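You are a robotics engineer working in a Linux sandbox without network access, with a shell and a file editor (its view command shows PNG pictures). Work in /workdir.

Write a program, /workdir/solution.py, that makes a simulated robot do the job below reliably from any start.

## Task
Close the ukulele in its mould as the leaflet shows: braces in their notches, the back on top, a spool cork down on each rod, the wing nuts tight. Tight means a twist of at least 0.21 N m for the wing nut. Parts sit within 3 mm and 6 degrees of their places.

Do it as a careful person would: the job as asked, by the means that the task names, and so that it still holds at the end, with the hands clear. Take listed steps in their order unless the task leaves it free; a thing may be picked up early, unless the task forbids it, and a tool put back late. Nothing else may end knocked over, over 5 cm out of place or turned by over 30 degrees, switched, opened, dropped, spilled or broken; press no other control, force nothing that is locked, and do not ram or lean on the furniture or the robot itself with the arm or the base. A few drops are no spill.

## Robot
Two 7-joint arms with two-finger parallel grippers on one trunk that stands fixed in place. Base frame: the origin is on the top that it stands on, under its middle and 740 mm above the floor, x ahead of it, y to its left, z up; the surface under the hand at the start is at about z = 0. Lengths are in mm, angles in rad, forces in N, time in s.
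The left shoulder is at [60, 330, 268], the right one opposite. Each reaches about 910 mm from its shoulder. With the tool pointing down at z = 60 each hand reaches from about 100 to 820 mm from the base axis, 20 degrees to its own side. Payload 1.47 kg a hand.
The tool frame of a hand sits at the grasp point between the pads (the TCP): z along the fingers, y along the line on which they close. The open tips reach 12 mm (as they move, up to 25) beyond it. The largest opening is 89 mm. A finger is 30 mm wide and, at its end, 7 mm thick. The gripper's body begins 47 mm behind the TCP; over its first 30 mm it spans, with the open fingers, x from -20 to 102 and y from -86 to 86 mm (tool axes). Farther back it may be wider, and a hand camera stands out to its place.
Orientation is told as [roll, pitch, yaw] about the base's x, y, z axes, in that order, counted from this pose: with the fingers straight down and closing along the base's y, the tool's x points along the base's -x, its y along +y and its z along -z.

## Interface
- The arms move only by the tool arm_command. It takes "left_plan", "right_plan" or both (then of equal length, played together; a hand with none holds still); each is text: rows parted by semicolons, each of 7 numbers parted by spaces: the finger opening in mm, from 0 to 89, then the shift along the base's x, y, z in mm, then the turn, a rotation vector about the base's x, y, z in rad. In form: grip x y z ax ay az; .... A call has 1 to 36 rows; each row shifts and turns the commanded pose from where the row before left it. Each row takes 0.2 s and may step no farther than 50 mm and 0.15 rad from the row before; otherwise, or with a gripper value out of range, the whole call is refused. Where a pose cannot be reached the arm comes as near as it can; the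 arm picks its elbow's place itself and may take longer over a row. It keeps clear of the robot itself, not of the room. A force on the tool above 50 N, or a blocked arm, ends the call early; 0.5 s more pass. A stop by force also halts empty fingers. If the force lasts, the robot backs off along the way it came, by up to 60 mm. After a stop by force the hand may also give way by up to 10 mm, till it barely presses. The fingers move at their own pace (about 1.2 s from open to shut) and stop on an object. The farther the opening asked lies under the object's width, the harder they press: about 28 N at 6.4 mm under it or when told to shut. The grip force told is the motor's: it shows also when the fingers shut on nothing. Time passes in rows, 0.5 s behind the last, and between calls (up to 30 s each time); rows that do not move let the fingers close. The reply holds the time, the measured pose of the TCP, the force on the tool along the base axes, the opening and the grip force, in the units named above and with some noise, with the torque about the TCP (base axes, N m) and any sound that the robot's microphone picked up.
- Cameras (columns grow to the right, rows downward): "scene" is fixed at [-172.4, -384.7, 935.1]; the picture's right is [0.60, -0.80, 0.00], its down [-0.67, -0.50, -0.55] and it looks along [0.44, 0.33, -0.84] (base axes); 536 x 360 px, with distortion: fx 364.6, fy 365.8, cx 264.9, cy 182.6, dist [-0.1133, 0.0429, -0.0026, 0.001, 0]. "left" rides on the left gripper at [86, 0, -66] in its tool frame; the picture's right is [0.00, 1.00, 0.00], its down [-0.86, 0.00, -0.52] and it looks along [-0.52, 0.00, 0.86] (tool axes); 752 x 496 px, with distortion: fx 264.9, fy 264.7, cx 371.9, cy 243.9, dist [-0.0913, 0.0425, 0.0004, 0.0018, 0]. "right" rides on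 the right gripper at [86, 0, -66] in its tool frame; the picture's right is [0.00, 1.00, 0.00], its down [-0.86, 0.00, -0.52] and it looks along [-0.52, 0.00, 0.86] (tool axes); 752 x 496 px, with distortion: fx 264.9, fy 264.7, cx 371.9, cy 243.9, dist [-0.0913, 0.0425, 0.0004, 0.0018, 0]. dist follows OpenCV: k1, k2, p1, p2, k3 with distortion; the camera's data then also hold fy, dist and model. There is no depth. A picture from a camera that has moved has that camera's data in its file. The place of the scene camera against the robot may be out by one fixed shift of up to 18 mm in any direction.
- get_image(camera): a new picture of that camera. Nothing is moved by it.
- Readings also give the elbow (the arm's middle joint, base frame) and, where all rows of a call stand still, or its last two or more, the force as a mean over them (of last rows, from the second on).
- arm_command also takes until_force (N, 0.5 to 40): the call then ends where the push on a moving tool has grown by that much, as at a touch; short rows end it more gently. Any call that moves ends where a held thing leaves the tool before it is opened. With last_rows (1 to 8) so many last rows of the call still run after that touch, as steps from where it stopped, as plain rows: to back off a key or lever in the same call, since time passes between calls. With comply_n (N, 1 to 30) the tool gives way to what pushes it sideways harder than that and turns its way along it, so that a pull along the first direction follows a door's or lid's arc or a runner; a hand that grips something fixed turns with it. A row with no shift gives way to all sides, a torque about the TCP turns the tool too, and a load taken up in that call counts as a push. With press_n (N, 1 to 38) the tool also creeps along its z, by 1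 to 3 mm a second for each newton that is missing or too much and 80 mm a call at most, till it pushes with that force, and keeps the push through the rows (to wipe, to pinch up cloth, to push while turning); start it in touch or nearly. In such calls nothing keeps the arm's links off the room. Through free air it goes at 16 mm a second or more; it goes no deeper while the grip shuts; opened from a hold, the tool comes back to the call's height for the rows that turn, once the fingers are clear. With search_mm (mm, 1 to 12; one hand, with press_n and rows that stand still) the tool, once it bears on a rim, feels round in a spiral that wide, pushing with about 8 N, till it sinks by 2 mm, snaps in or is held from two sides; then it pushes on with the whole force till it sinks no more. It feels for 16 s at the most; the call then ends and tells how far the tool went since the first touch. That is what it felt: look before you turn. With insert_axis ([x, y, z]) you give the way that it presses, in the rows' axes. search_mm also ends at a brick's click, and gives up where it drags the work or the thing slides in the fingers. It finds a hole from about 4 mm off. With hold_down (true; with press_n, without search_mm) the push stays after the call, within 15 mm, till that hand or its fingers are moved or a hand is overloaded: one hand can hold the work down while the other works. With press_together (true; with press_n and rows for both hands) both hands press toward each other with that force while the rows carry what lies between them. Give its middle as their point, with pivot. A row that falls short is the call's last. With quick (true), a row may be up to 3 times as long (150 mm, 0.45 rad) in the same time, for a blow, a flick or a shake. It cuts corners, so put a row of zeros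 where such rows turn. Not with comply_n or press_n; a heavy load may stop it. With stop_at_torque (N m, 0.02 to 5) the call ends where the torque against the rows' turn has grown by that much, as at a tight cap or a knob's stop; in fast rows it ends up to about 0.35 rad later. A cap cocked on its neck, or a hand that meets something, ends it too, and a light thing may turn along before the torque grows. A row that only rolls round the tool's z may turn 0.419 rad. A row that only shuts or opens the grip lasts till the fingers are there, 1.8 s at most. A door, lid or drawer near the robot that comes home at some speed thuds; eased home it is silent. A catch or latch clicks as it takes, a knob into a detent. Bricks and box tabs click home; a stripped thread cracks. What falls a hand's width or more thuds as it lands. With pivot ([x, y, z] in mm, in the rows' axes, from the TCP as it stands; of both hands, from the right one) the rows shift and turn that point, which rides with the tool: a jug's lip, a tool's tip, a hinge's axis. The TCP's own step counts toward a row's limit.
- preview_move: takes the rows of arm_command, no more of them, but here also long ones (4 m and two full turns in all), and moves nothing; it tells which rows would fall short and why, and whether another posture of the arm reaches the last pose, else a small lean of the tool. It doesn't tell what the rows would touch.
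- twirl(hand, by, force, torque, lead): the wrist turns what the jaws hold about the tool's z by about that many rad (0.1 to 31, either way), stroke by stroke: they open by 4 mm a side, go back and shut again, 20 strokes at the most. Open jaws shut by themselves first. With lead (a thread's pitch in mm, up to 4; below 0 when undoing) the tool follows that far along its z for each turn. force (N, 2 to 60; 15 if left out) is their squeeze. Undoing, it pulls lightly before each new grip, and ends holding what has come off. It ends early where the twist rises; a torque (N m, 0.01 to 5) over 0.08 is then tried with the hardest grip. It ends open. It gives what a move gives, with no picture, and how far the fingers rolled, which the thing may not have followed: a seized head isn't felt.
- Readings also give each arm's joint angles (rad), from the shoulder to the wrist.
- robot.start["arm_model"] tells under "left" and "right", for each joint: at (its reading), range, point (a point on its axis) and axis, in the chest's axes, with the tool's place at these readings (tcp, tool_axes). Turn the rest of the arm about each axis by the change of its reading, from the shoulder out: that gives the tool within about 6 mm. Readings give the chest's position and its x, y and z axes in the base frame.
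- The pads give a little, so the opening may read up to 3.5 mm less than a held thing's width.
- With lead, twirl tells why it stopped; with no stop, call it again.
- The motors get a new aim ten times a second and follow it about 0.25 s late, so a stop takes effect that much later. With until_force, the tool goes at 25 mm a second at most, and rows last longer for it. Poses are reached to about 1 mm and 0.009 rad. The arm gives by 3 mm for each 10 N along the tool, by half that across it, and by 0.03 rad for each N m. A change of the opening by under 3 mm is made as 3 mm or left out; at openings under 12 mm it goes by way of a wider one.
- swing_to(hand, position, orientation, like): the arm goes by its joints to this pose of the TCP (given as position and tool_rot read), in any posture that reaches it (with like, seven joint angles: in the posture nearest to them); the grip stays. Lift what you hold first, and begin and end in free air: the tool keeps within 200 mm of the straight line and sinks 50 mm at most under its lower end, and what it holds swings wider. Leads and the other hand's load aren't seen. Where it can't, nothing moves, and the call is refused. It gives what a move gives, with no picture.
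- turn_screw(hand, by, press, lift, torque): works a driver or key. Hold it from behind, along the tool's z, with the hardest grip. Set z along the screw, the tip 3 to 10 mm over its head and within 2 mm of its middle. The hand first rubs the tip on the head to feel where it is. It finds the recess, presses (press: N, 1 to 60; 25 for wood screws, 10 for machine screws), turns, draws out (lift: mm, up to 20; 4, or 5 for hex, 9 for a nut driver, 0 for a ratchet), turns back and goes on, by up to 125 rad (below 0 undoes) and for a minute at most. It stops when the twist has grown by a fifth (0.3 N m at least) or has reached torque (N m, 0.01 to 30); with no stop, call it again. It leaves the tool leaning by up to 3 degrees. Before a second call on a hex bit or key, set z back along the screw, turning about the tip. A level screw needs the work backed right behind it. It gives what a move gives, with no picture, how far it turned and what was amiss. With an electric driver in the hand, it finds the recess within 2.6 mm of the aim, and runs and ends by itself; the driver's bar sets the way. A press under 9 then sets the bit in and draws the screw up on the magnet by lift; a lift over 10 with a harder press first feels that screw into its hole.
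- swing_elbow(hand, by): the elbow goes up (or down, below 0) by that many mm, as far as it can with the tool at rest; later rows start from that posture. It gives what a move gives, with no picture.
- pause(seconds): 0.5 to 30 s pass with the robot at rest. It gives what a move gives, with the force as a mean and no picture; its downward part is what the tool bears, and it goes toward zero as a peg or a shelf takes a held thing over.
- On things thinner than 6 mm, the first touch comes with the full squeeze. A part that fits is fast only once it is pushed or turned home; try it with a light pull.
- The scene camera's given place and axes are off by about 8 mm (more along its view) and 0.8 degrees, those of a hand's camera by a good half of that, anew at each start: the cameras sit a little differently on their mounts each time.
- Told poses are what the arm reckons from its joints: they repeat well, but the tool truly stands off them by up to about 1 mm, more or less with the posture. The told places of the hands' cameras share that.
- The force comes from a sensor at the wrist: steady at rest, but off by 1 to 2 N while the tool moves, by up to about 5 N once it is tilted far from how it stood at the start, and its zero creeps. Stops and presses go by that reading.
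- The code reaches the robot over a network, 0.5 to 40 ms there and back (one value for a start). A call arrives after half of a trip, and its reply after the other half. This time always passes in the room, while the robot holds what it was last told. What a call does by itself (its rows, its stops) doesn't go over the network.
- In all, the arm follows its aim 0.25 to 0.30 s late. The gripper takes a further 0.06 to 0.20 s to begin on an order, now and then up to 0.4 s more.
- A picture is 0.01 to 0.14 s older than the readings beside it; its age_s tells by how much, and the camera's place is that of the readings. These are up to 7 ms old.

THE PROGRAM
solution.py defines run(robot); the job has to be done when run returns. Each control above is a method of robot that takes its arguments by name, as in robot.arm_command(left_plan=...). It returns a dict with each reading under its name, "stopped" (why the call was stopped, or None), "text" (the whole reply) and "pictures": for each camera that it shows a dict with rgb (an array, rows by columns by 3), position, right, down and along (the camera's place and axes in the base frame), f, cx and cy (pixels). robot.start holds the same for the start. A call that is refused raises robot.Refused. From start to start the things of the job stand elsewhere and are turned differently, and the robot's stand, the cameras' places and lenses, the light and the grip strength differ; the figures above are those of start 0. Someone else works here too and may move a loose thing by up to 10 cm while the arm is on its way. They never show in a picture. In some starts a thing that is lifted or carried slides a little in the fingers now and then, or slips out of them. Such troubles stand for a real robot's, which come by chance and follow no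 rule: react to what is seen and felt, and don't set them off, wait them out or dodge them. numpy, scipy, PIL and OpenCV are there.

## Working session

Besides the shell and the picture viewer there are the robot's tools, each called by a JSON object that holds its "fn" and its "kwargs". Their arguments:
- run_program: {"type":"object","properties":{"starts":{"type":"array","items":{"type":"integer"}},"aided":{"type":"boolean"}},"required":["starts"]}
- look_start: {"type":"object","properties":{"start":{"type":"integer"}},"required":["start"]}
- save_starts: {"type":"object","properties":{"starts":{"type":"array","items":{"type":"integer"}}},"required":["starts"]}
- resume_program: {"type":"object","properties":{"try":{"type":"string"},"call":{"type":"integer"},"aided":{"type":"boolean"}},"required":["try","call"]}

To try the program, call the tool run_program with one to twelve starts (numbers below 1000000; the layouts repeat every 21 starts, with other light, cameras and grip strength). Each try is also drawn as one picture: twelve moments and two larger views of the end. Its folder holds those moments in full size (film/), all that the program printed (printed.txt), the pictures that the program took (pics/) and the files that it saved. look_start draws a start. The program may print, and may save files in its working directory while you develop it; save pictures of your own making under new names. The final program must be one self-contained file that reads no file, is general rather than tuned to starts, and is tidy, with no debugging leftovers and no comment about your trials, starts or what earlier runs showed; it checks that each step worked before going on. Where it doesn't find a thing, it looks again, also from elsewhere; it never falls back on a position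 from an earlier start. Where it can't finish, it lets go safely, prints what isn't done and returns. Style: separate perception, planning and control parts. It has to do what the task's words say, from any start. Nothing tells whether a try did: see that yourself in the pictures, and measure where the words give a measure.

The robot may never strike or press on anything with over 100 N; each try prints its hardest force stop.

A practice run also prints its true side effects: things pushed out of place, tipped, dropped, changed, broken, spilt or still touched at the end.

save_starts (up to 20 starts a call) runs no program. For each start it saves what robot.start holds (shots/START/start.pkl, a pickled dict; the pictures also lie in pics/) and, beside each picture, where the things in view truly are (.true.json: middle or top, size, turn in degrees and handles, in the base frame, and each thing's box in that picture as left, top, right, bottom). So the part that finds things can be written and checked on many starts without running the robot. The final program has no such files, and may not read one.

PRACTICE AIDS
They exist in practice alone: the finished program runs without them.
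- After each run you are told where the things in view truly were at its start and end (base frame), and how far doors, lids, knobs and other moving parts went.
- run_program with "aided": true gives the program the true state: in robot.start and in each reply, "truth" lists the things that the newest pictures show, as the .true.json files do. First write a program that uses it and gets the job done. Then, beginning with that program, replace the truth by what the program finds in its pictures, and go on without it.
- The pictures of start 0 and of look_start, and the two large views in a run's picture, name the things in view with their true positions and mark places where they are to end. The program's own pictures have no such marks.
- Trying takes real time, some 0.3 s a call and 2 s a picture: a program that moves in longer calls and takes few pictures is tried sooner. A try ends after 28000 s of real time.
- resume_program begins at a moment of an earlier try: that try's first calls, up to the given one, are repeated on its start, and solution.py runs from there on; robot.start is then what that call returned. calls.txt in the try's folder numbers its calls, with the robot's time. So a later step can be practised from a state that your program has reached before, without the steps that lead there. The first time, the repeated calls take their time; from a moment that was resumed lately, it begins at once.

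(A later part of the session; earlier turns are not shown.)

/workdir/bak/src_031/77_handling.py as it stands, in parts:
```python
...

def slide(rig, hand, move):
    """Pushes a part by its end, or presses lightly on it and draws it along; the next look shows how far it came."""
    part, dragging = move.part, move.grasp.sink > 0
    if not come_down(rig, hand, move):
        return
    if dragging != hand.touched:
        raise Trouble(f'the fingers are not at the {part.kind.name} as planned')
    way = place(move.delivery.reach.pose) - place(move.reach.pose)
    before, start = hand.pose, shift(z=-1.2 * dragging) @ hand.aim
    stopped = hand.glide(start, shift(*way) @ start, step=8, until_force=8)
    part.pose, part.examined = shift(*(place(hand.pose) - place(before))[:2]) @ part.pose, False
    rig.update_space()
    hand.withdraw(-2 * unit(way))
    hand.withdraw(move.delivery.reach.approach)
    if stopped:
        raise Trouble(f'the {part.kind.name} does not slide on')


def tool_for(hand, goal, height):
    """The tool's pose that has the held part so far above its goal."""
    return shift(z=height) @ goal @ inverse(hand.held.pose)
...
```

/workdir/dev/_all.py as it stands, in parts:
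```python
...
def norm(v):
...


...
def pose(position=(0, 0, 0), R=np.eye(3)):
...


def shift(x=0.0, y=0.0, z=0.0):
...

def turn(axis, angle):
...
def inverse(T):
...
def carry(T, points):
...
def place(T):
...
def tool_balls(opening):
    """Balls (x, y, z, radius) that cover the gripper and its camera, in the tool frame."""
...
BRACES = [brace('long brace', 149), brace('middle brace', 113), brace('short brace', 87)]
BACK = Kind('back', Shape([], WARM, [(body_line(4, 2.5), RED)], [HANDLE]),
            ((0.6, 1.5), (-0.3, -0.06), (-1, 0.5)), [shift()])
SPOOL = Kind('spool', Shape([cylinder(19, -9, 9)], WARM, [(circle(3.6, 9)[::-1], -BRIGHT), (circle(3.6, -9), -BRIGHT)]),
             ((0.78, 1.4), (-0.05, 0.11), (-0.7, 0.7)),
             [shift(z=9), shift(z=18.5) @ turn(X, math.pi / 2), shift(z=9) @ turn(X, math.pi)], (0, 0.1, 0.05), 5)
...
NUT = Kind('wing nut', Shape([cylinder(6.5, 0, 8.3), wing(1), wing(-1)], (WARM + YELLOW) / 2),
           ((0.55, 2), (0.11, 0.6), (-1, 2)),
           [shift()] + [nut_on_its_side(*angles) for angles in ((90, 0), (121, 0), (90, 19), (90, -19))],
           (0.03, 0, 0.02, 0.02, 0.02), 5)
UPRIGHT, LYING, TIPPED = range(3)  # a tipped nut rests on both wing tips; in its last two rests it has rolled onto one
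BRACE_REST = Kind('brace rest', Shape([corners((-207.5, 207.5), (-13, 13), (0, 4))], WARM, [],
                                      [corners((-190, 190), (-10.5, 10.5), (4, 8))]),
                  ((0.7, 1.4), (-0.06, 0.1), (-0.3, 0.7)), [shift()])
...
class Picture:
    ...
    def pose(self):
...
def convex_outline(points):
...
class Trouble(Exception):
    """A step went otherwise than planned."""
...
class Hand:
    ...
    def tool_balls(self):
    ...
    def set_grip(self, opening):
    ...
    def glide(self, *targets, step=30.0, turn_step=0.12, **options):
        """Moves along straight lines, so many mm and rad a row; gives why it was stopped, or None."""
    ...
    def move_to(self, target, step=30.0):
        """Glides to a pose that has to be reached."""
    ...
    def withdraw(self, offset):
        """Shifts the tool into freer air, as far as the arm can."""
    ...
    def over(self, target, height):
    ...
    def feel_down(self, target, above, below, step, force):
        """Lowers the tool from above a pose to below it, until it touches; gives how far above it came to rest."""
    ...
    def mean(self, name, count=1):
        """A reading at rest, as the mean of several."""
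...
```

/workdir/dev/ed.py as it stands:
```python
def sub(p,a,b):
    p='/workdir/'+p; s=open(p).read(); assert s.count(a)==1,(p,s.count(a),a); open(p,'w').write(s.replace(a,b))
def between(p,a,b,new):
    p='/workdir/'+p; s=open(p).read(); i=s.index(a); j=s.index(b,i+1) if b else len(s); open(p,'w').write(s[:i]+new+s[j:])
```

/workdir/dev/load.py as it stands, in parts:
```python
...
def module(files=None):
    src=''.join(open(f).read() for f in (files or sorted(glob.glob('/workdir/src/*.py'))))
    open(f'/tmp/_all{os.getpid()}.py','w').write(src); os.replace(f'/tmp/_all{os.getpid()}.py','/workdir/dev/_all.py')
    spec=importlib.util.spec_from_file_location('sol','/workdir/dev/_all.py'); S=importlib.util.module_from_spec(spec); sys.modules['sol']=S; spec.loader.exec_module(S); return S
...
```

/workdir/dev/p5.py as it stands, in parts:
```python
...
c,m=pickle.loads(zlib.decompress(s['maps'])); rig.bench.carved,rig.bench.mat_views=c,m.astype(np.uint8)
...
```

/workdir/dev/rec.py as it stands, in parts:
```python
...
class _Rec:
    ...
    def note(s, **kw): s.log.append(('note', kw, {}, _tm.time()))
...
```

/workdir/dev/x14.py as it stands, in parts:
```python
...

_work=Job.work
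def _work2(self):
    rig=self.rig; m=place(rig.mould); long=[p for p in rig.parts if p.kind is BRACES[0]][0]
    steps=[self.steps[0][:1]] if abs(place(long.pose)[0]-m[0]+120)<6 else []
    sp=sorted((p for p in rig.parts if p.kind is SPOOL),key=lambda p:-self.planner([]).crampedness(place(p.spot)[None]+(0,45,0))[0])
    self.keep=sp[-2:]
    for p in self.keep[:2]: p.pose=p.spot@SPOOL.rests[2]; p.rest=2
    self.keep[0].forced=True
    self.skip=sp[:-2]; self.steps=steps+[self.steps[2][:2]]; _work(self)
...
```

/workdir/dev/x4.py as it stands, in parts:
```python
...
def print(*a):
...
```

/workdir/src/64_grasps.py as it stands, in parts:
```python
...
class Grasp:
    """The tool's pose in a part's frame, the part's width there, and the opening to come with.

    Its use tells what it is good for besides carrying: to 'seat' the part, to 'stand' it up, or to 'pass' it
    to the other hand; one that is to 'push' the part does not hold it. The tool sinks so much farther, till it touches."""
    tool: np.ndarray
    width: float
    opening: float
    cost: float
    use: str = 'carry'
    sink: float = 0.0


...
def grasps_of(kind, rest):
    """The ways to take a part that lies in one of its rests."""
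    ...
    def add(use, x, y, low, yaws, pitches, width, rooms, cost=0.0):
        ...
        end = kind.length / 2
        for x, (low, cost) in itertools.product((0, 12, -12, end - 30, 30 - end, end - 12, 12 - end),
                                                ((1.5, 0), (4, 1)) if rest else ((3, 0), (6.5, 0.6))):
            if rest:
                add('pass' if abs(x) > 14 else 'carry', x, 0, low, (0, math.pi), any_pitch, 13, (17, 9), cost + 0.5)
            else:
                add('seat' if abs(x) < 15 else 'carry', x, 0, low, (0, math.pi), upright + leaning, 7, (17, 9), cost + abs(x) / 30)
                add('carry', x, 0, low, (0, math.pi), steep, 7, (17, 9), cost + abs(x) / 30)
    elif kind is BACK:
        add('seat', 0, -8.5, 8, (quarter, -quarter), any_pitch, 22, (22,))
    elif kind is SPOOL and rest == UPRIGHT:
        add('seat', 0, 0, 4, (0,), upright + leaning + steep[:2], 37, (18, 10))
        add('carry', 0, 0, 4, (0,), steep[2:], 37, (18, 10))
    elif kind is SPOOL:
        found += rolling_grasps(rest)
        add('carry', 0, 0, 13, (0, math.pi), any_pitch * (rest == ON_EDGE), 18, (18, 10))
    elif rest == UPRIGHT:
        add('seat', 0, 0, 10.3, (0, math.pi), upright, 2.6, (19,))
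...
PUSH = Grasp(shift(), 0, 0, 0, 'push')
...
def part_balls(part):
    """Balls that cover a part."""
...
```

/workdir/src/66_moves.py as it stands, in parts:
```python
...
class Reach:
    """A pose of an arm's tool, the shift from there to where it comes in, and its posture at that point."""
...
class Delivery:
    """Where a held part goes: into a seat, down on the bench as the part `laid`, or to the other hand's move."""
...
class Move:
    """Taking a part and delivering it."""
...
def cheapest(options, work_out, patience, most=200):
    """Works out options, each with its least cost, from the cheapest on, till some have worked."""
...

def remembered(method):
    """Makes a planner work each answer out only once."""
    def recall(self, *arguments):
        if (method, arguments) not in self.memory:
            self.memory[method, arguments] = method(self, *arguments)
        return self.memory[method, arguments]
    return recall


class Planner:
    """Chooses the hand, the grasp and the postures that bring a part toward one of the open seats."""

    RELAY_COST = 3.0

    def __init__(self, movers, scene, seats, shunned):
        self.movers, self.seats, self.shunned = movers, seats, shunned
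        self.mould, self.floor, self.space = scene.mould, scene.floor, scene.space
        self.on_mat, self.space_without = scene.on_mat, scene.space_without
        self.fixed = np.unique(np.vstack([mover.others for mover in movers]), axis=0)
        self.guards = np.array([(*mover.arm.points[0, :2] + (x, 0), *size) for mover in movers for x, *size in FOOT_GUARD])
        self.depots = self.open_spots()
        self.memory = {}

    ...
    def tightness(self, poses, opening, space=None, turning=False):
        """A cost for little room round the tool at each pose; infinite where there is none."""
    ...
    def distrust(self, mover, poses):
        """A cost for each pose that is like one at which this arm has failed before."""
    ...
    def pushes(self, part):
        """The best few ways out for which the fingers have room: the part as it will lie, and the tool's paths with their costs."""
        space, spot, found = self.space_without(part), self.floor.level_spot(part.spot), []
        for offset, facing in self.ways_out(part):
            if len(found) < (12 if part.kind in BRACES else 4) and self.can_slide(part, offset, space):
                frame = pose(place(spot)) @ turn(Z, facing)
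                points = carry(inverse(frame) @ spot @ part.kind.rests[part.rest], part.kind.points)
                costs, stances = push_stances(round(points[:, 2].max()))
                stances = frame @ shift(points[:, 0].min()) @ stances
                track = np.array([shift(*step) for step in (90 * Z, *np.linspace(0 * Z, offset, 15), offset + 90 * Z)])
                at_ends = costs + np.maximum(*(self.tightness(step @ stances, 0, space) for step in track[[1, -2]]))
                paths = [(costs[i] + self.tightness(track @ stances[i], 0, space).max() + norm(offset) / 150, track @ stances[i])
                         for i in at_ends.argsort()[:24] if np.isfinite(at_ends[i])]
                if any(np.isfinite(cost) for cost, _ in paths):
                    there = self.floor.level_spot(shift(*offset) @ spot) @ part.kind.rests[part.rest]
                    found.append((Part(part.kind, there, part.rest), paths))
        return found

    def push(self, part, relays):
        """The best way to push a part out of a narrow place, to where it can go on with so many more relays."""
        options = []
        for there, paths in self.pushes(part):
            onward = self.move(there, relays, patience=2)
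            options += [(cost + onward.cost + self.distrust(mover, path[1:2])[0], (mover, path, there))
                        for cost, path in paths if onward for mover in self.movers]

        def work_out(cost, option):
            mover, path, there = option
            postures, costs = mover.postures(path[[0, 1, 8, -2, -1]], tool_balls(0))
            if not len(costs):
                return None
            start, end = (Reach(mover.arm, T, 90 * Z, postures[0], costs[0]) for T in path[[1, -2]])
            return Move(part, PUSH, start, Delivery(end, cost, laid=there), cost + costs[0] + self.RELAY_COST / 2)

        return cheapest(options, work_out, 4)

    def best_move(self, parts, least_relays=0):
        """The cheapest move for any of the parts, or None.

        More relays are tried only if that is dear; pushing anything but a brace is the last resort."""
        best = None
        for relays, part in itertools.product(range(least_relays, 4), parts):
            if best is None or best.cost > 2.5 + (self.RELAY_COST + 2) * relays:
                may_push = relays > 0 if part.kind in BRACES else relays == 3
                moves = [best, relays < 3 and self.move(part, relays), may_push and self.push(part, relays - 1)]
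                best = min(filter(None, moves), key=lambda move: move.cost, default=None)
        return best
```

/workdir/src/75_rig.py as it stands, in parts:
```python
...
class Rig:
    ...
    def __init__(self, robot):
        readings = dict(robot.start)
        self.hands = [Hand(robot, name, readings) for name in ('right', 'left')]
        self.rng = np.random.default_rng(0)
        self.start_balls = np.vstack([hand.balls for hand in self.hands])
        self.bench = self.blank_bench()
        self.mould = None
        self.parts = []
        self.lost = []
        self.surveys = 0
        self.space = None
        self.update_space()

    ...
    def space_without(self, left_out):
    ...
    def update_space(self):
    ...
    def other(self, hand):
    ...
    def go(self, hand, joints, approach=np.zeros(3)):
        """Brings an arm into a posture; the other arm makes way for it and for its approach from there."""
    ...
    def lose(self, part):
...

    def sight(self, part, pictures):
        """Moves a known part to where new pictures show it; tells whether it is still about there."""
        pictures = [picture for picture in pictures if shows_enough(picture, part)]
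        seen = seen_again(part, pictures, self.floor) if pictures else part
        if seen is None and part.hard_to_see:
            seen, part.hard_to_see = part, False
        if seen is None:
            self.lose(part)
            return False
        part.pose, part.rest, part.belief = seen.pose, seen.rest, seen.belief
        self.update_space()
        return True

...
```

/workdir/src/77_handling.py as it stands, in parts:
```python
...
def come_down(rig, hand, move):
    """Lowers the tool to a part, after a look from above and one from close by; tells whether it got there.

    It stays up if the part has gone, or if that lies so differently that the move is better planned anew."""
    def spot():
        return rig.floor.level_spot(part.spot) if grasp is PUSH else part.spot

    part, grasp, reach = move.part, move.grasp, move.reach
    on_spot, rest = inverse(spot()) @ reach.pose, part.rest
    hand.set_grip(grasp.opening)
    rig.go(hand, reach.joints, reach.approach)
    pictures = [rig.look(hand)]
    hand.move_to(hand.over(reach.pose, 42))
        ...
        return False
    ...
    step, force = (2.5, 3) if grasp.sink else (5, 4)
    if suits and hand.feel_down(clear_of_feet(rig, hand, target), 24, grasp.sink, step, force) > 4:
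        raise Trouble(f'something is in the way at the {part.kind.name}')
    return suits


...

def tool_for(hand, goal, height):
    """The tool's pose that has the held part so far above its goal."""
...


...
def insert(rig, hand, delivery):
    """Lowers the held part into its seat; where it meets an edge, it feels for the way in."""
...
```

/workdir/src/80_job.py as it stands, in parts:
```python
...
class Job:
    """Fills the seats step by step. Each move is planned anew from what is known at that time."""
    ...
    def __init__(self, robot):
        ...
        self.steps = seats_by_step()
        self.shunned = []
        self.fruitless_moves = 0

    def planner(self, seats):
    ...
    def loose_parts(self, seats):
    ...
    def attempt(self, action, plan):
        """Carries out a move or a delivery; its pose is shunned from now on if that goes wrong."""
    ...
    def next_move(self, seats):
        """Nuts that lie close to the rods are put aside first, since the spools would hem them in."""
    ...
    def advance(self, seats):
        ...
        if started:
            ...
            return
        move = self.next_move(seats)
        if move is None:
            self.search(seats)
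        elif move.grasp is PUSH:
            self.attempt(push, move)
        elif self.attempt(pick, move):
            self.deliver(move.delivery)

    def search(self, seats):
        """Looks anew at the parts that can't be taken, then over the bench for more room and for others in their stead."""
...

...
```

```bash
cd /workdir; export OMP_NUM_THREADS=1 OPENBLAS_NUM_THREADS=1; python3 dev/see.py 036_start171 335 395 come_down 1; python3 dev/lg.py 036_start171 295 430 | cut -c1-150
```

```text
295.2 r swi  -> [ 440.  -330.4  398.2] y3.14 o54.7 F[ 0.   0.  -0.1] Tz0.01 
298.1 l swi  -> [127.3 -29.8 117.4] y-2.62 o54.7 F[0.  0.4 0.1] Tz-0.01 
   look come_down 160
299.1 l arm 2 g55 d[  0.    0.  -47.8] a0.00  -> [128.3 -30.   70.6] y-2.62 o54.7 F[0.2 0.3 0.4] Tz0.01 
   look come_down 162
301.7 l arm 9 g55 d[  0.6   0.4 -41.8] a-0.03 until=4 -> [128.8 -29.4  28.1] y-2.65 o54.7 F[0.2 0.2 0.4] Tz0.01 
302.8 l arm 1 g0 d[0. 0. 0.] a0.00  -> [128.9 -29.7  28.6] y-2.65 o37.2 F[0.3 0.3 0.4] Tz0.01 
304.5 l arm 4 g0 d[ 0.  0. 90.] a0.00  -> [128.7 -29.5 118.7] y-2.65 o3.2 F[0.4 0.2 0.1] Tz0.01  the held thing left the tool; the commanded pose is n
304   !! Trying again: the left hand was stopped: stopped in row 4 (left hand): the held thing left the tool; the commanded pose is now the measured o
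306.0 r pau  -> [ 440.2 -329.7  397.9] y3.14 o54.7 F[ 0.1  0.2 -0.1] Tz0.01 
307.4 l arm 1 g42 d[0. 0. 0.] a0.00  -> [128.6 -29.5 118.5] y-2.65 o42.0 F[0.3 0.5 0.2] Tz0.01 
310.6 l swi  -> [440.1 330.3 398.3] y-3.14 o42.0 F[0.2 0.1 0.1] Tz0.01 
312.7 r swi  -> [147.  -52.1 249.2] y-1.89 o54.7 F[0.4 0.6 0. ] Tz0.02 
   look view 170
316.2 r swi  -> [246.6 -66.2 220.3] y-0.31 o54.7 F[ 0.   1.4 -0.1] Tz0.10 
   look view 172
316 snap9 spool0 [  97 -100] l c1.8 seat
319.3 l arm 1 g55 d[0. 0. 0.] a0.00  -> [440.  330.1 398.1] y-3.14 o55.3 F[0.3 0.2 0. ] Tz0.01 
322.9 r swi  -> [ 389.  -139.9  397.4] y-2.62 o54.7 F[0.1 0.1 0. ] Tz0.00 
325.2 l swi  -> [372.3 125.4 315.3] y-2.79 o55.3 F[-0.1  0.1  0.2] Tz0.00 
326.9 l swi  -> [ 96.1 -99.5 118. ] y-2.97 o55.3 F[0.3 0.4 0.2] Tz0.01 
   look come_down 177
327.9 l arm 2 g55 d[ -0.   -0.  -47.8] a0.00  -> [ 96.6 -99.3  70.8] y-2.97 o55.3 F[0.2 0.4 0.4] Tz0.01 
   look come_down 179
329.9 l arm 4 g55 d[ 0.1  0.5 30.3] a0.00 until=15 -> [ 96.4 -99.2 100.3] y-2.97 o55.3 F[0.3 0.3 0.4] Tz0.00 
330 snap10 spool2 [ 97 -99] r c14.1 carry
334.2 l swi  -> [399.2 -46.5 154.2] y3.12 o55.3 F[0.3 0.4 0.1] Tz-0.02 
336.4 l swi  -> [440.1 330.6 398.2] y-3.14 o55.3 F[0.2 0.3 0.3] Tz0.00 
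338.1 r swi  -> [107.3 -96.9 118.6] y-2.93 o54.7 F[-0.2  1.5 -0.1] Tz0.11 
   look come_down 184
339.2 r arm 2 g55 d[ -0.6   0.1 -48.8] a0.00  -> [107.6 -96.6  70.4] y-2.93 o54.7 F[-0.5  1.5  0. ] Tz0.12 
   look come_down 186
341.7 r arm 9 g55 d[  0.   -0.3 -41.1] a0.02 until=4 -> [107.4 -96.6  41.1] y-2.90 o54.7 F[-0.5  1.4  2.1] Tz0.11  the force on the tool changed by as
342   !! Trying again: something is in the way at the spool
344.6 r arm 6 g55 d[ 0.4  0.4 59.9] a0.00 until=15 -> [108.  -96.4 101.2] y-2.90 o54.7 F[-0.2  1.6 -0.1] Tz0.11 
345 snap11 spool2 [  97 -100] l c14.2 carry
348.4 r swi  -> [ 320.5 -330.4  397.8] y3.14 o54.7 F[ 0.3  0.  -0.1] Tz0.01 
350.6 l swi  -> [ 107.2 -100.1  120.2] y3.12 o55.3 F[-0.1  0.1  0.5] Tz0.01 
   look come_down 191
351.6 l arm 2 g55 d[ -0.    0.  -47.8] a0.00  -> [ 108.  -100.    72.5] y3.12 o55.3 F[-0.2  0.   0.5] Tz0.01 
   look come_down 193
354.1 l arm 9 g55 d[ -0.3   0.8 -42.9] a0.02 until=4 -> [107.6 -99.2  41. ] y3.13 o55.3 F[-0.2  0.2  1.9] Tz0.02  the force on the tool changed by as 
354   !! Trying again: something is in the way at the spool
357.1 l arm 6 g55 d[-0.  -0.1 59.9] a-0.00 until=15 -> [107.3 -99.6 101.2] y3.13 o55.3 F[-0.2 -0.2  0.3] Tz0.00 
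357 snap12 spool2 [ 97 -99] r c16.1 carry
362.0 l swi  -> [440.7 329.5 398.2] y3.14 o55.3 F[0.1 0.3 0. ] Tz0.01 
363.9 r swi  -> [106.8 -99.  118.8] y3.14 o54.7 F[-0.1  1.8 -0.1] Tz0.12 
   look come_down 198
364.9 r arm 2 g55 d[ -0.6   0.1 -48.8] a0.00  -> [107.6 -98.7  70.6] y3.14 o54.7 F[-0.1  1.5 -0.2] Tz0.12 
   look come_down 200
367.4 r arm 9 g55 d[ -0.6   0.3 -42. ] a0.08 until=4 -> [106.9 -98.5  40.8] y-3.07 o54.7 F[-0.1  1.5  1.8] Tz0.12  the force on the tool changed by as
367   !! Trying again: something is in the way at the spool
370.3 r arm 6 g55 d[ 0.5  0.2 60. ] a-0.00 until=15 -> [107.2 -98.7 100.4] y-3.07 o54.7 F[-0.2  1.7 -0.3] Tz0.12 
370 snap13 spool2 [  96 -100] l c16.1 carry
374.1 r swi  -> [ 320.5 -330.5  398.1] y3.14 o54.7 F[ 0.3  0.3 -0.2] Tz-0.01 
377.2 l swi  -> [106.8 -95.8 119.7] y-2.81 o55.3 F[0.2 0.1 0.2] Tz0.01 
   look come_down 205
378.2 l arm 2 g55 d[  0.    0.  -47.8] a0.00  -> [107.2 -96.   72.2] y-2.81 o55.3 F[0.1 0.  0.4] Tz0.02 
   look come_down 207
380.7 l arm 9 g55 d[  0.6   0.6 -41.9] a0.03 until=4 -> [107.3 -96.2  41.5] y-2.78 o55.3 F[0.  0.5 1.2] Tz0.03  the force on the tool changed by as mu
381   !! Trying again: something is in the way at the spool
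383.6 l arm 7 g55 d[ 0.2 -0.7 60.1] a-0.00 until=15 -> [107.4 -95.9 101.5] y-2.78 o55.3 F[0.  0.3 0.1] Tz0.03 
384 snap14 spool2 [ 97 -99] l c18.0 carry
388.0 l swi  -> [107.7 -98.2 120.1] y-3.04 o55.3 F[0.  0.3 0.5] Tz0.03 
   look come_down 211
389.1 l arm 2 g55 d[  0.    0.  -47.8] a0.00  -> [108.1 -98.4  71.6] y-3.04 o55.3 F[ 0.  -0.3  0.6] Tz-0.01 
   look come_down 213
391.6 l arm 9 g55 d[ -0.1   0.4 -41.7] a0.03 until=4 -> [108.  -97.8  41.2] y-3.01 o55.3 F[0.1 0.2 1.6] Tz0.01  the force on the tool changed by as mu
392   !! Trying again: something is in the way at the spool
394.5 l arm 6 g55 d[ 0.3 -0.  59.9] a0.00 until=15 -> [108.7 -97.6 101.1] y-3.01 o55.3 F[0.4 0.3 0.3] Tz0.02 
394 snap15 spool2 [ 97 -99] r c18.8 carry
401.1 l swi  -> [440.6 329.3 397.3] y3.14 o55.3 F[0.6 0.1 0.1] Tz0.01 
403.0 r swi  -> [107.3 -98.2 119.7] y-3.01 o54.7 F[-0.3  1.4 -0.2] Tz0.09 
   look come_down 218
404.0 r arm 2 g55 d[ -0.6   0.1 -48.8] a0.00  -> [107.5 -97.8  70.1] y-3.01 o54.7 F[-0.4  1.4 -0.2] Tz0.11 
   look come_down 220
406.5 r arm 9 g55 d[ -0.7  -0.6 -42.5] a0.02 until=4 -> [106.1 -97.3  41.2] y-2.98 o54.7 F[-0.3  1.6  1.1] Tz0.12  the force on the tool changed by as
406   !! Trying again: something is in the way at the spool
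409.4 r arm 6 g55 d[-0.3  0.9 60. ] a0.00 until=15 -> [106.3 -96.8 101.3] y-2.98 o54.7 F[-0.5  1.4 -0.2] Tz0.10 
409 snap16 spool2 [  96 -100] l c20.9 carry
414.6 r swi  -> [ 320.5 -330.3  397.9] y-3.14 o54.7 F[0.2 0.  0.2] Tz0.01 
416.9 l swi  -> [106.4 -98.8 118.8] y-2.99 o55.3 F[0.1 0.1 0.5] Tz0.02 
   look come_down 225
418.7 l arm 2 g55 d[  0.    0.  -47.8] a0.00  -> [106.2 -98.3  72. ] y-2.99 o55.3 F[0.2 0.2 0.5] Tz0.02 
   look come_down 227
421.2 l arm 9 g55 d[  0.3   0.9 -42. ] a0.02 until=4 -> [107.7 -97.6  41.6] y-2.97 o55.3 F[0.1 0.4 1.7] Tz0.04  the force on the tool changed by as mu
421   !! Trying again: something is in the way at the spool
424.2 l arm 7 g55 d[ 0.4 -0.2 60.1] a0.00 until=15 -> [108.  -98.  101.5] y-2.97 o55.3 F[0.2 0.1 0.6] Tz0.02 
426.8 l swi  -> [440.1 330.9 398. ] y3.14 o55.3 F[0.2 0.1 0.1] Tz0.01 
427   !! Giving up: no spool gets into its place
427   !! Not in place: spool
```

View /workdir/v/see.png

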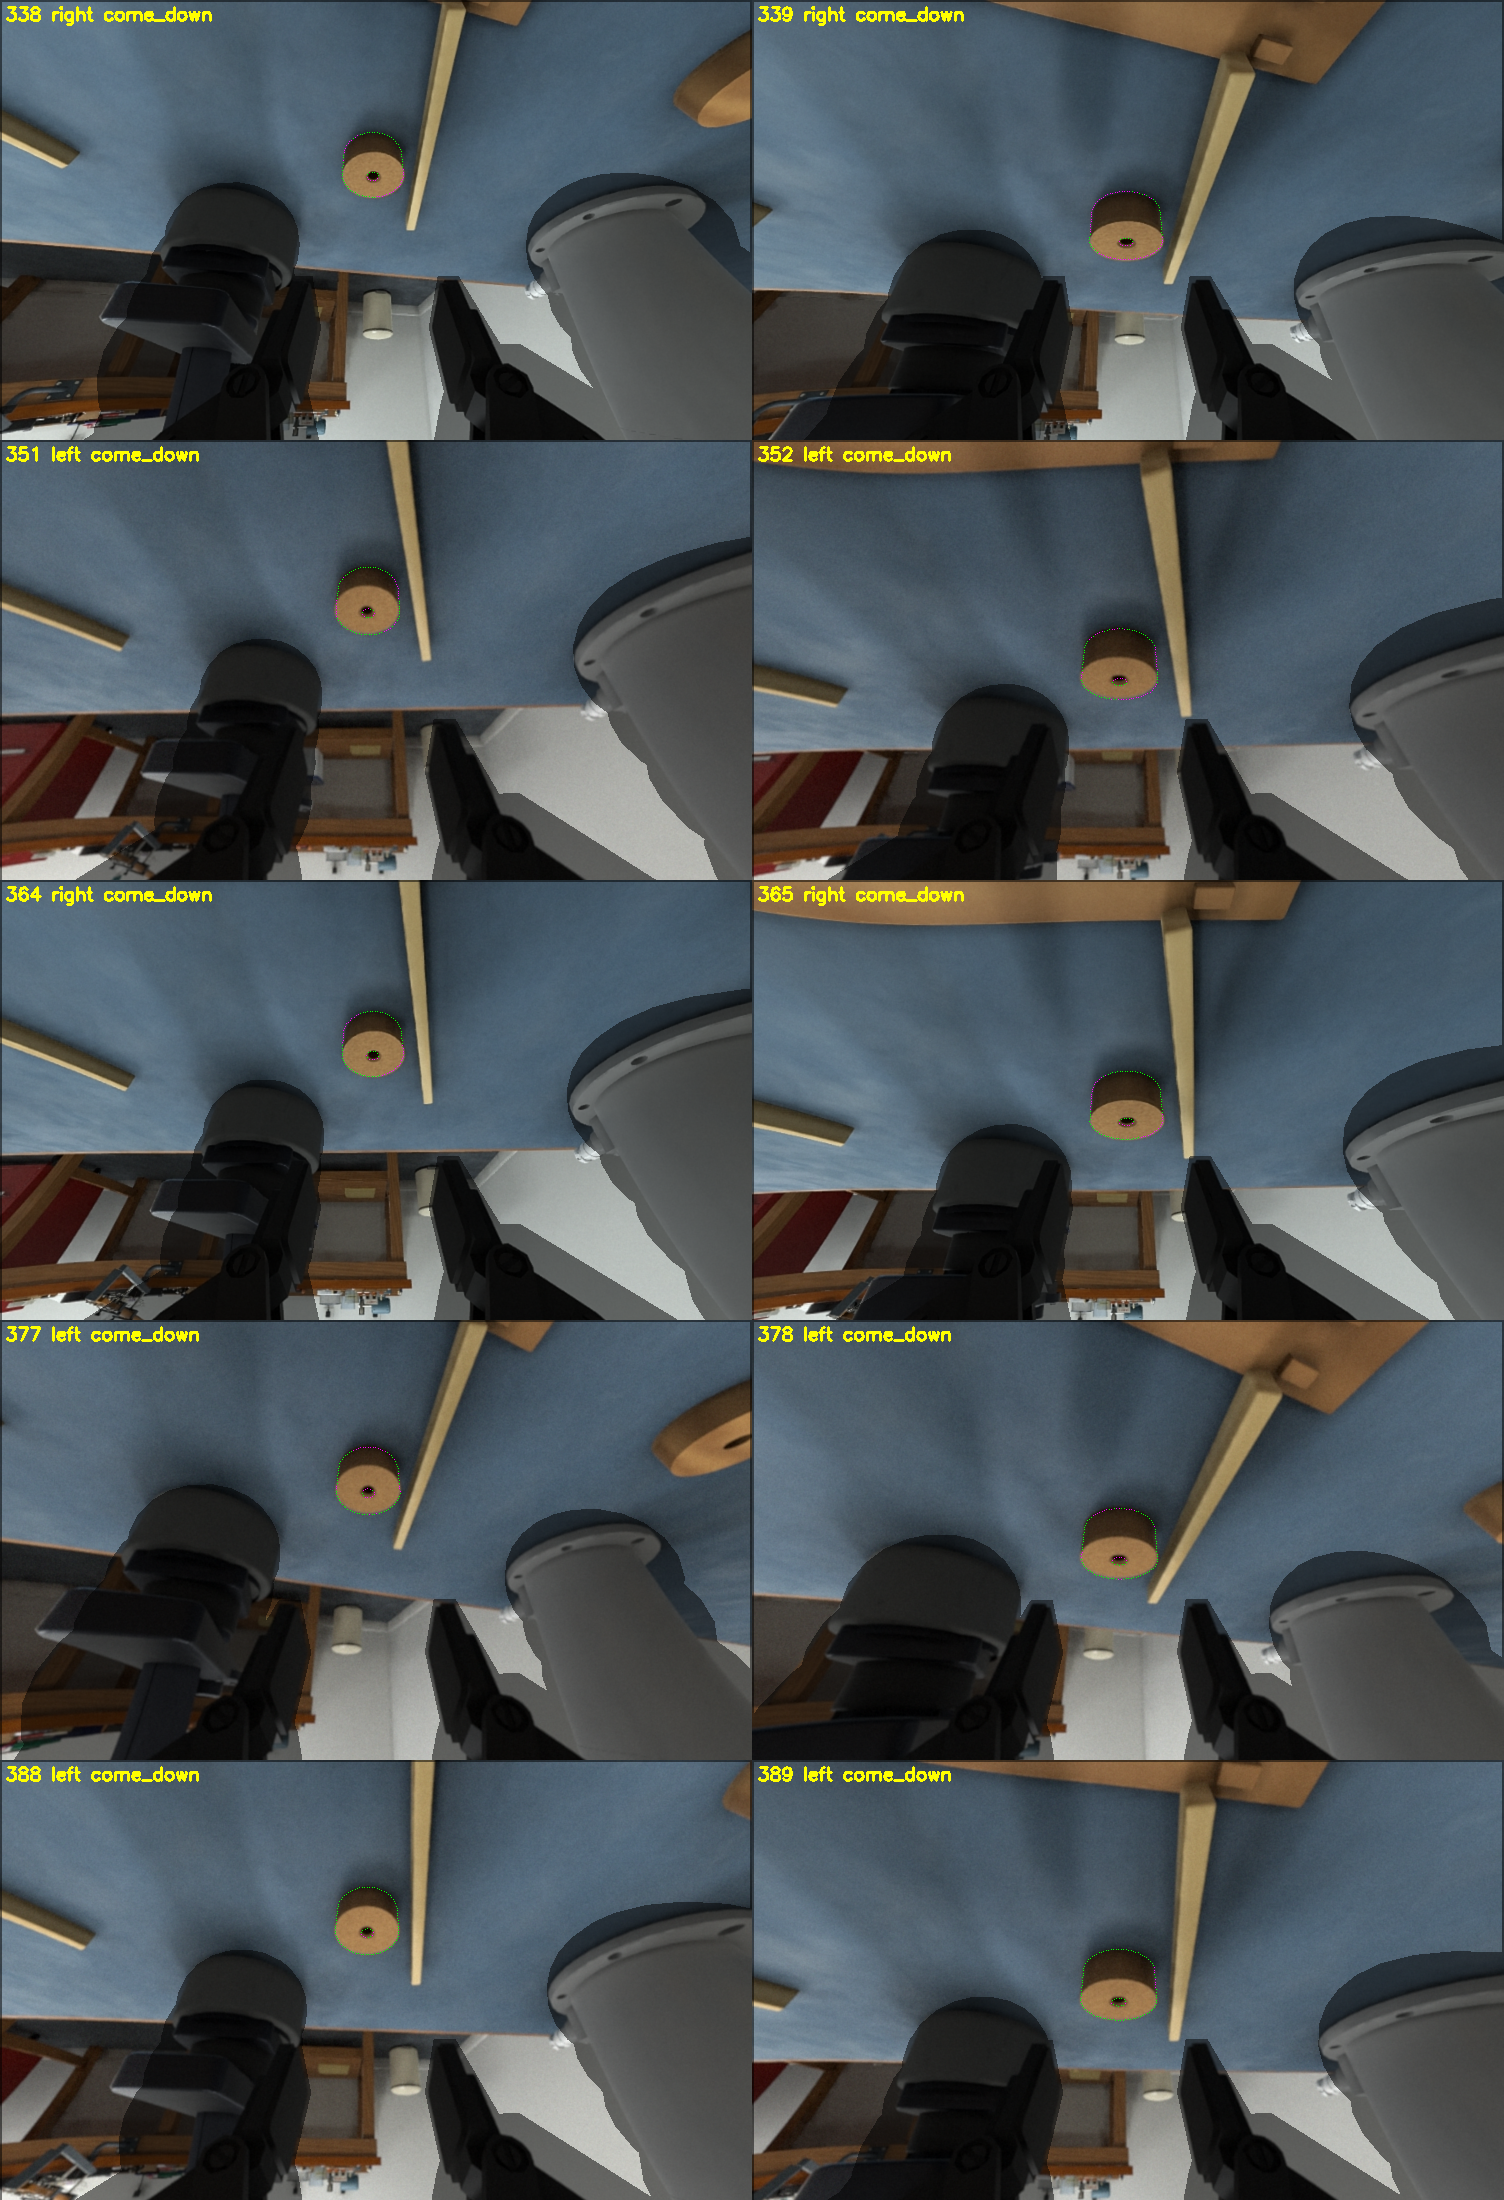

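```bash
cd /workdir; export OMP_NUM_THREADS=1 OPENBLAS_NUM_THREADS=1; cat > /tmp/e2.py <<'EOF'
import sys; sys.path.insert(0,'/workdir/dev')
from ed import *
sub('src/64_grasps.py','''    elif kind is BACK:
        add('seat', 0, -8.5''','''    elif kind is BRACE_REST:
        for x in range(-190, 191, 38):
            add('slide', x, 0, 1.0, (0, math.pi), upright + leaning, 26, (20,), abs(x) / 200)
    elif kind is BACK:
        add('seat', 0, -8.5''')
sub('src/64_grasps.py','''to 'stand' it up, or to 'pass' it
    to the other hand; one that is to 'push' the part does not hold it. The tool sinks so much farther, till it touches."""''',
'''to 'stand' it up, to 'pass' it
    to the other hand, or to 'slide' it; one that is to 'push' the part does not hold it.
    The tool sinks so much farther, till it touches."""''')
sub('src/66_moves.py','''def remembered(method):''','''def track(offset):
    """The shifts of a tool that comes down, goes along the bench by an offset and rises again."""
    return np.array([shift(*step) for step in (90 * Z, *np.linspace(0 * Z, offset, 15), offset + 90 * Z)])


def remembered(method):''')
sub('src/66_moves.py','''                track = np.array([shift(*step) for step in (90 * Z, *np.linspace(0 * Z, offset, 15), offset + 90 * Z)])
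                at_ends = costs + np.maximum(*(self.tightness(step @ stances, 0, space) for step in track[[1, -2]]))
                paths = [(costs[i] + self.tightness(track @ stances[i], 0, space).max() + norm(offset) / 150, track @ stances[i])
''','''                steps = track(offset)
                at_ends = costs + np.maximum(*(self.tightness(step @ stances, 0, space) for step in steps[[1, -2]]))
                paths = [(costs[i] + self.tightness(steps @ stances[i], 0, space).max() + norm(offset) / 150, steps @ stances[i])
''')
between('src/66_moves.py','''    def push(self, part, relays):''','''    def best_move(''','''    def along_bench(self, cost, option):
        """The move in which an arm takes its tool along a track, or None."""
        mover, part, grasp, path = option
        postures, costs = mover.postures(path[[0, 1, 8, -2, -1]], tool_balls(grasp.opening))
        if not len(costs):
            return None
        start, end = (Reach(mover.arm, T, 90 * Z, postures[0], costs[0]) for T in path[[1, -2]])
        return Move(part, grasp, start, Delivery(end, cost), cost + costs[0] + self.RELAY_COST / 2)

    def push(self, part, relays):
        """The best way to push a part out of a narrow place, to where it can go on with so many more relays."""
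        options = []
        for there, paths in self.pushes(part):
            onward = self.move(there, relays, patience=2)
            options += [(cost + onward.cost + self.distrust(mover, path[1:2])[0], (mover, part, PUSH, path))
                        for cost, path in paths if onward for mover in self.movers]
        return cheapest(options, self.along_bench, 4)

    def slide(self, holder, parts):
        """The best way to slide the brace rest a little away from a part that it hems in, or None."""
        options, space = [], self.space_without(holder)
        for part, grasp in itertools.product(parts, grasps_of(BRACE_REST, UPRIGHT)):
            along, across, _ = carry(inverse(holder.pose), part_balls(part)[:, :3]).T
            if ((abs(along) < BRACE_REST.length / 2) & (abs(across) < 28)).any():
                path = track(-self.LONGEST_SLIDE * np.sign(across.mean()) * holder.pose[:3, 1]) @ holder.pose @ grasp.tool
                cost = grasp.cost + self.tightness(path, grasp.opening, space).max()
                options += [(cost + self.distrust(mover, path[1:2])[0], (mover, holder, grasp, path)) for mover in self.movers]
        return cheapest(options, self.along_bench, 4)

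''')
sub('src/66_moves.py','''    RELAY_COST = 3.0
''','''    RELAY_COST = 3.0
    LONGEST_SLIDE = 32.0  # the brace rest is to stay near its place
''')
sub('src/75_rig.py','''    def sight(self, part, pictures):''','''    def lose_beside(self, other, gap):
        """The small parts that lie close to another on the bench may have been shifted, and are to be found anew."""
        outline = convex_outline(other.points)[:, :2].astype(np.float32)
        for part in [part for part in self.parts if part is not other and part.kind in BRACES + [SPOOL, NUT]]:
            depths = [cv2.pointPolygonTest(outline, xy, True) for xy in part_balls(part)[:, :2].tolist()]
            if place(part.pose)[2] < 40 and max(depths) > -gap:
                self.lose(part)

    def sight(self, part, pictures):''')
sub('src/77_handling.py','''step, force) > 4:
        raise Trouble(f'something is in the way at the {part.kind.name}')''','''step, force) > 4:
        rig.lose_beside(part, 30)
        raise Trouble(f'something is in the way at the {part.kind.name}')''')
sub('src/77_handling.py','''def tool_for(hand, goal, height):''','''def slide(rig, hand, move):
    """Takes the brace rest by its edges and slides it over the mat; tells whether the fingers had it."""
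    part, grasp, reach = move.part, move.grasp, move.reach
    hand.set_grip(grasp.opening)
    rig.go(hand, reach.joints, reach.approach)
    hand.move_to(hand.over(reach.pose, 30))
    if hand.feel_down(reach.pose, 12, 0, step=2.5, force=3) > 2:
        raise Trouble('something is in the way at the brace rest')
    hand.set_grip(0)
    if abs(hand.opening - grasp.width) > 7:
        raise Trouble('the fingers missed the brace rest')
    before = place(hand.pose)
    hand.glide(shift(*place(move.delivery.reach.pose) - place(reach.pose)) @ hand.aim, step=3, until_force=8)
    part.pose = shift(*(place(hand.pose) - before)[:2]) @ part.pose
    rig.update_space()
    rig.lose_beside(part, Planner.LONGEST_SLIDE + 15)
    hand.set_grip(grasp.opening)


def tool_for(hand, goal, height):''')
sub('src/77_handling.py','''slides it over the mat; tells whether the fingers had it."""''','''slides it over the mat."""''')
sub('src/80_job.py','''        self.shunned = []
''','''        self.shunned = []
        self.may_slide = True
''')
sub('src/80_job.py','''        move = self.next_move(seats)
        if move is None:
            self.search(seats)
''','''        move = self.next_move(seats)
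        if (move is None or move.grasp is PUSH) and self.make_room(seats):
            return
        if move is None:
            self.search(seats)
''')
sub('src/80_job.py','''    def search(self, seats):''','''    def make_room(self, seats):
        """Slides the brace rest aside, once at most, if it hems in a part; tells whether it did."""
        holder = next((part for part in self.rig.parts if part.kind is BRACE_REST), None)
        move = self.may_slide and holder and self.planner(seats).slide(holder, self.loose_parts(seats))
        if move:
            self.attempt(slide, move)
            self.may_slide = False
        return bool(move)

    def search(self, seats):''')
EOF
python3 /tmp/e2.py; sh dev/mk.sh dev/x4.py; cat > /tmp/p6.py <<'EOF'
exec(open('dev/p5.py').read().rsplit('t=time.time()',1)[0])
parts=[p for p in parts if p.kind is S.BRACES[0]]; seats=seats[:1]
h=[p for p in rig.parts if p.kind is S.BRACE_REST][0]
t=time.time(); m=job.planner(seats).slide(h,parts); print(m and (m.cost,m.grasp.tool[:3,3].round(),S.place(m.reach.pose).round(),S.place(m.delivery.reach.pose).round(),m.reach.pose[:3,0].round(2)),round(time.time()-t))
if m:
    h.pose=S.shift(*S.place(m.delivery.reach.pose)-S.place(m.reach.pose))@h.pose; rig.update_space()
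    for rest in (0,1):
        p=parts[0]; sp=S.shift(246-(3.5,6.5)[rest]-.5,S.place(p.pose)[1])@S.turn(S.Z,np.pi/2); p.rest=rest; p.pose=sp@p.kind.rests[rest]; rig.update_space()
        t=time.time(); m=job.planner(seats).best_move(parts); print(rest,m and (round(m.cost,1),m.grasp.use,S.place(m.reach.pose).round(),S.place(m.delivery.reach.pose).round()),round(time.time()-t))
EOF
sed -i 's/^import sys; sys.path.insert(0,.dev.)/import sys; sys.path.insert(0,"dev")/' dev/p5.py; python3 /tmp/p6.py 036_start190 0 & python3 /tmp/p6.py 036_start190 2; wait; python3 /tmp/p6.py 036_start186 0
```

```text
[('short brace', array([161.6,  68.7,   6.1]), 0, np.float64(91.4)), ('middle brace', array([109.8, 108.5,   5.8]), 0, np.float64(112.4)), ('long brace', array([237.8,  62.9,   3.7]), 1, np.float64(90.2)), ('brace rest', array([215.4,  62.1,   0. ]), 0, np.float64(93.6))]
(np.float64(2.8498819956576984), array([114.,   0.,  26.]), array([208., 176.,  26.]), array([176., 174.,  26.]), array([-0.06,  1.  ,  0.  ])) 0
0 (np.float64(13.0), 'push', array([226., 157.,  26.]), array([226., -43.,  26.])) 2
1 (np.float64(20.1), 'push', array([226., -24.,  26.]), array([226., 106.,  26.])) 6
[('short brace', array([161.6,  68.7,   6.1]), 0, np.float64(91.4)), ('middle brace', array([109.8, 108.5,   5.8]), 0, np.float64(112.4)), ('long brace', array([239.7,  23.5,   5.9]), 0, np.float64(89.6)), ('brace rest', array([215.4,  62.1,   0. ]), 0, np.float64(93.6))]
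(np.float64(2.8498819956576984), array([114.,   0.,  26.]), array([208., 176.,  26.]), array([176., 174.,  26.]), array([-0.06,  1.  ,  0.  ])) 0
0 (np.float64(12.6), 'push', array([226., -71.,  26.]), array([226., 129.,  26.])) 3
1 (np.float64(18.8), 'push', array([226., -63.,  26.]), array([226.,  67.,  26.])) 6
[('middle brace', array([132.4, 163.6,   6.3]), 0, np.float64(121.2)), ('short brace', array([174.5, -84. ,   9.9]), 0, np.float64(1.9)), ('long brace', array([237.1,  60.3,   4.9]), 0, np.float64(86.3)), ('brace rest', array([198.7,  47.7,   0. ]), 0, np.float64(90.1))]
None 0
```

```bash
cd /workdir; export OMP_NUM_THREADS=1 OPENBLAS_NUM_THREADS=1; cat > /tmp/e3.py <<'EOF'
import sys; sys.path.insert(0,'/workdir/dev')
from ed import *
sub('src/80_job.py','''        self.may_slide = True
''','')
sub('src/80_job.py','''        move = self.may_slide and holder and self.planner(seats).slide(holder, self.loose_parts(seats))
        if move:
            self.attempt(slide, move)
            self.may_slide = False
''','''        move = holder and not self.rig.rest_shifted and self.planner(seats).slide(holder, self.loose_parts(seats))
        if move:
            self.attempt(slide, move)
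''')
sub('src/75_rig.py','''        self.surveys = 0
''','''        self.surveys = 0
        self.rest_shifted = False
''')
sub('src/77_handling.py','''    before = place(hand.pose)
    hand.glide(shift(*place(move.delivery''','''    before, rig.rest_shifted = place(hand.pose), True
    hand.glide(shift(*place(move.delivery''')
sub('src/77_handling.py','''    rig.lose_beside(part, Planner.LONGEST_SLIDE + 15)
    hand.set_grip(grasp.opening)
''','''    rig.lose_beside(part, Planner.LONGEST_SLIDE + 15)
    hand.set_grip(grasp.opening)
    hand.withdraw(reach.approach)
''')
s=open('/workdir/dev/x4.py').read()
s+='''
_work=Job.work
def _work2(self):
    self.steps=self.steps[:1]+[[]]*3; _work(self)
Job.work=_work2
Job.next_move=lambda self,seats:self.planner(seats).best_move(self.loose_parts(seats))
Job.PATIENCE=18
'''
open('/workdir/dev/x15.py','w').write(s)
s=open('/workdir/dev/x4.py').read()
if '_slide' not in s:
    add='''_slide=slide
def slide(rig,hand,move):
    hand.robot.note(tag='move',what='rest slide %s c%.1f'%(hand.name[0],move.cost),grasp=move.grasp.tool,reach=move.reach.pose,to=move.delivery.reach.pose); return _slide(rig,hand,move)
'''
    for f in('x4','x15'): open(f'/workdir/dev/{f}.py','a').write(add)
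EOF
python3 /tmp/e3.py; grep -n "^def place" -A2 src/10_head.py; sh dev/mk.sh dev/x15.py
```

```text
101:def place(T):
102-    return T[:3, 3]
103-
```

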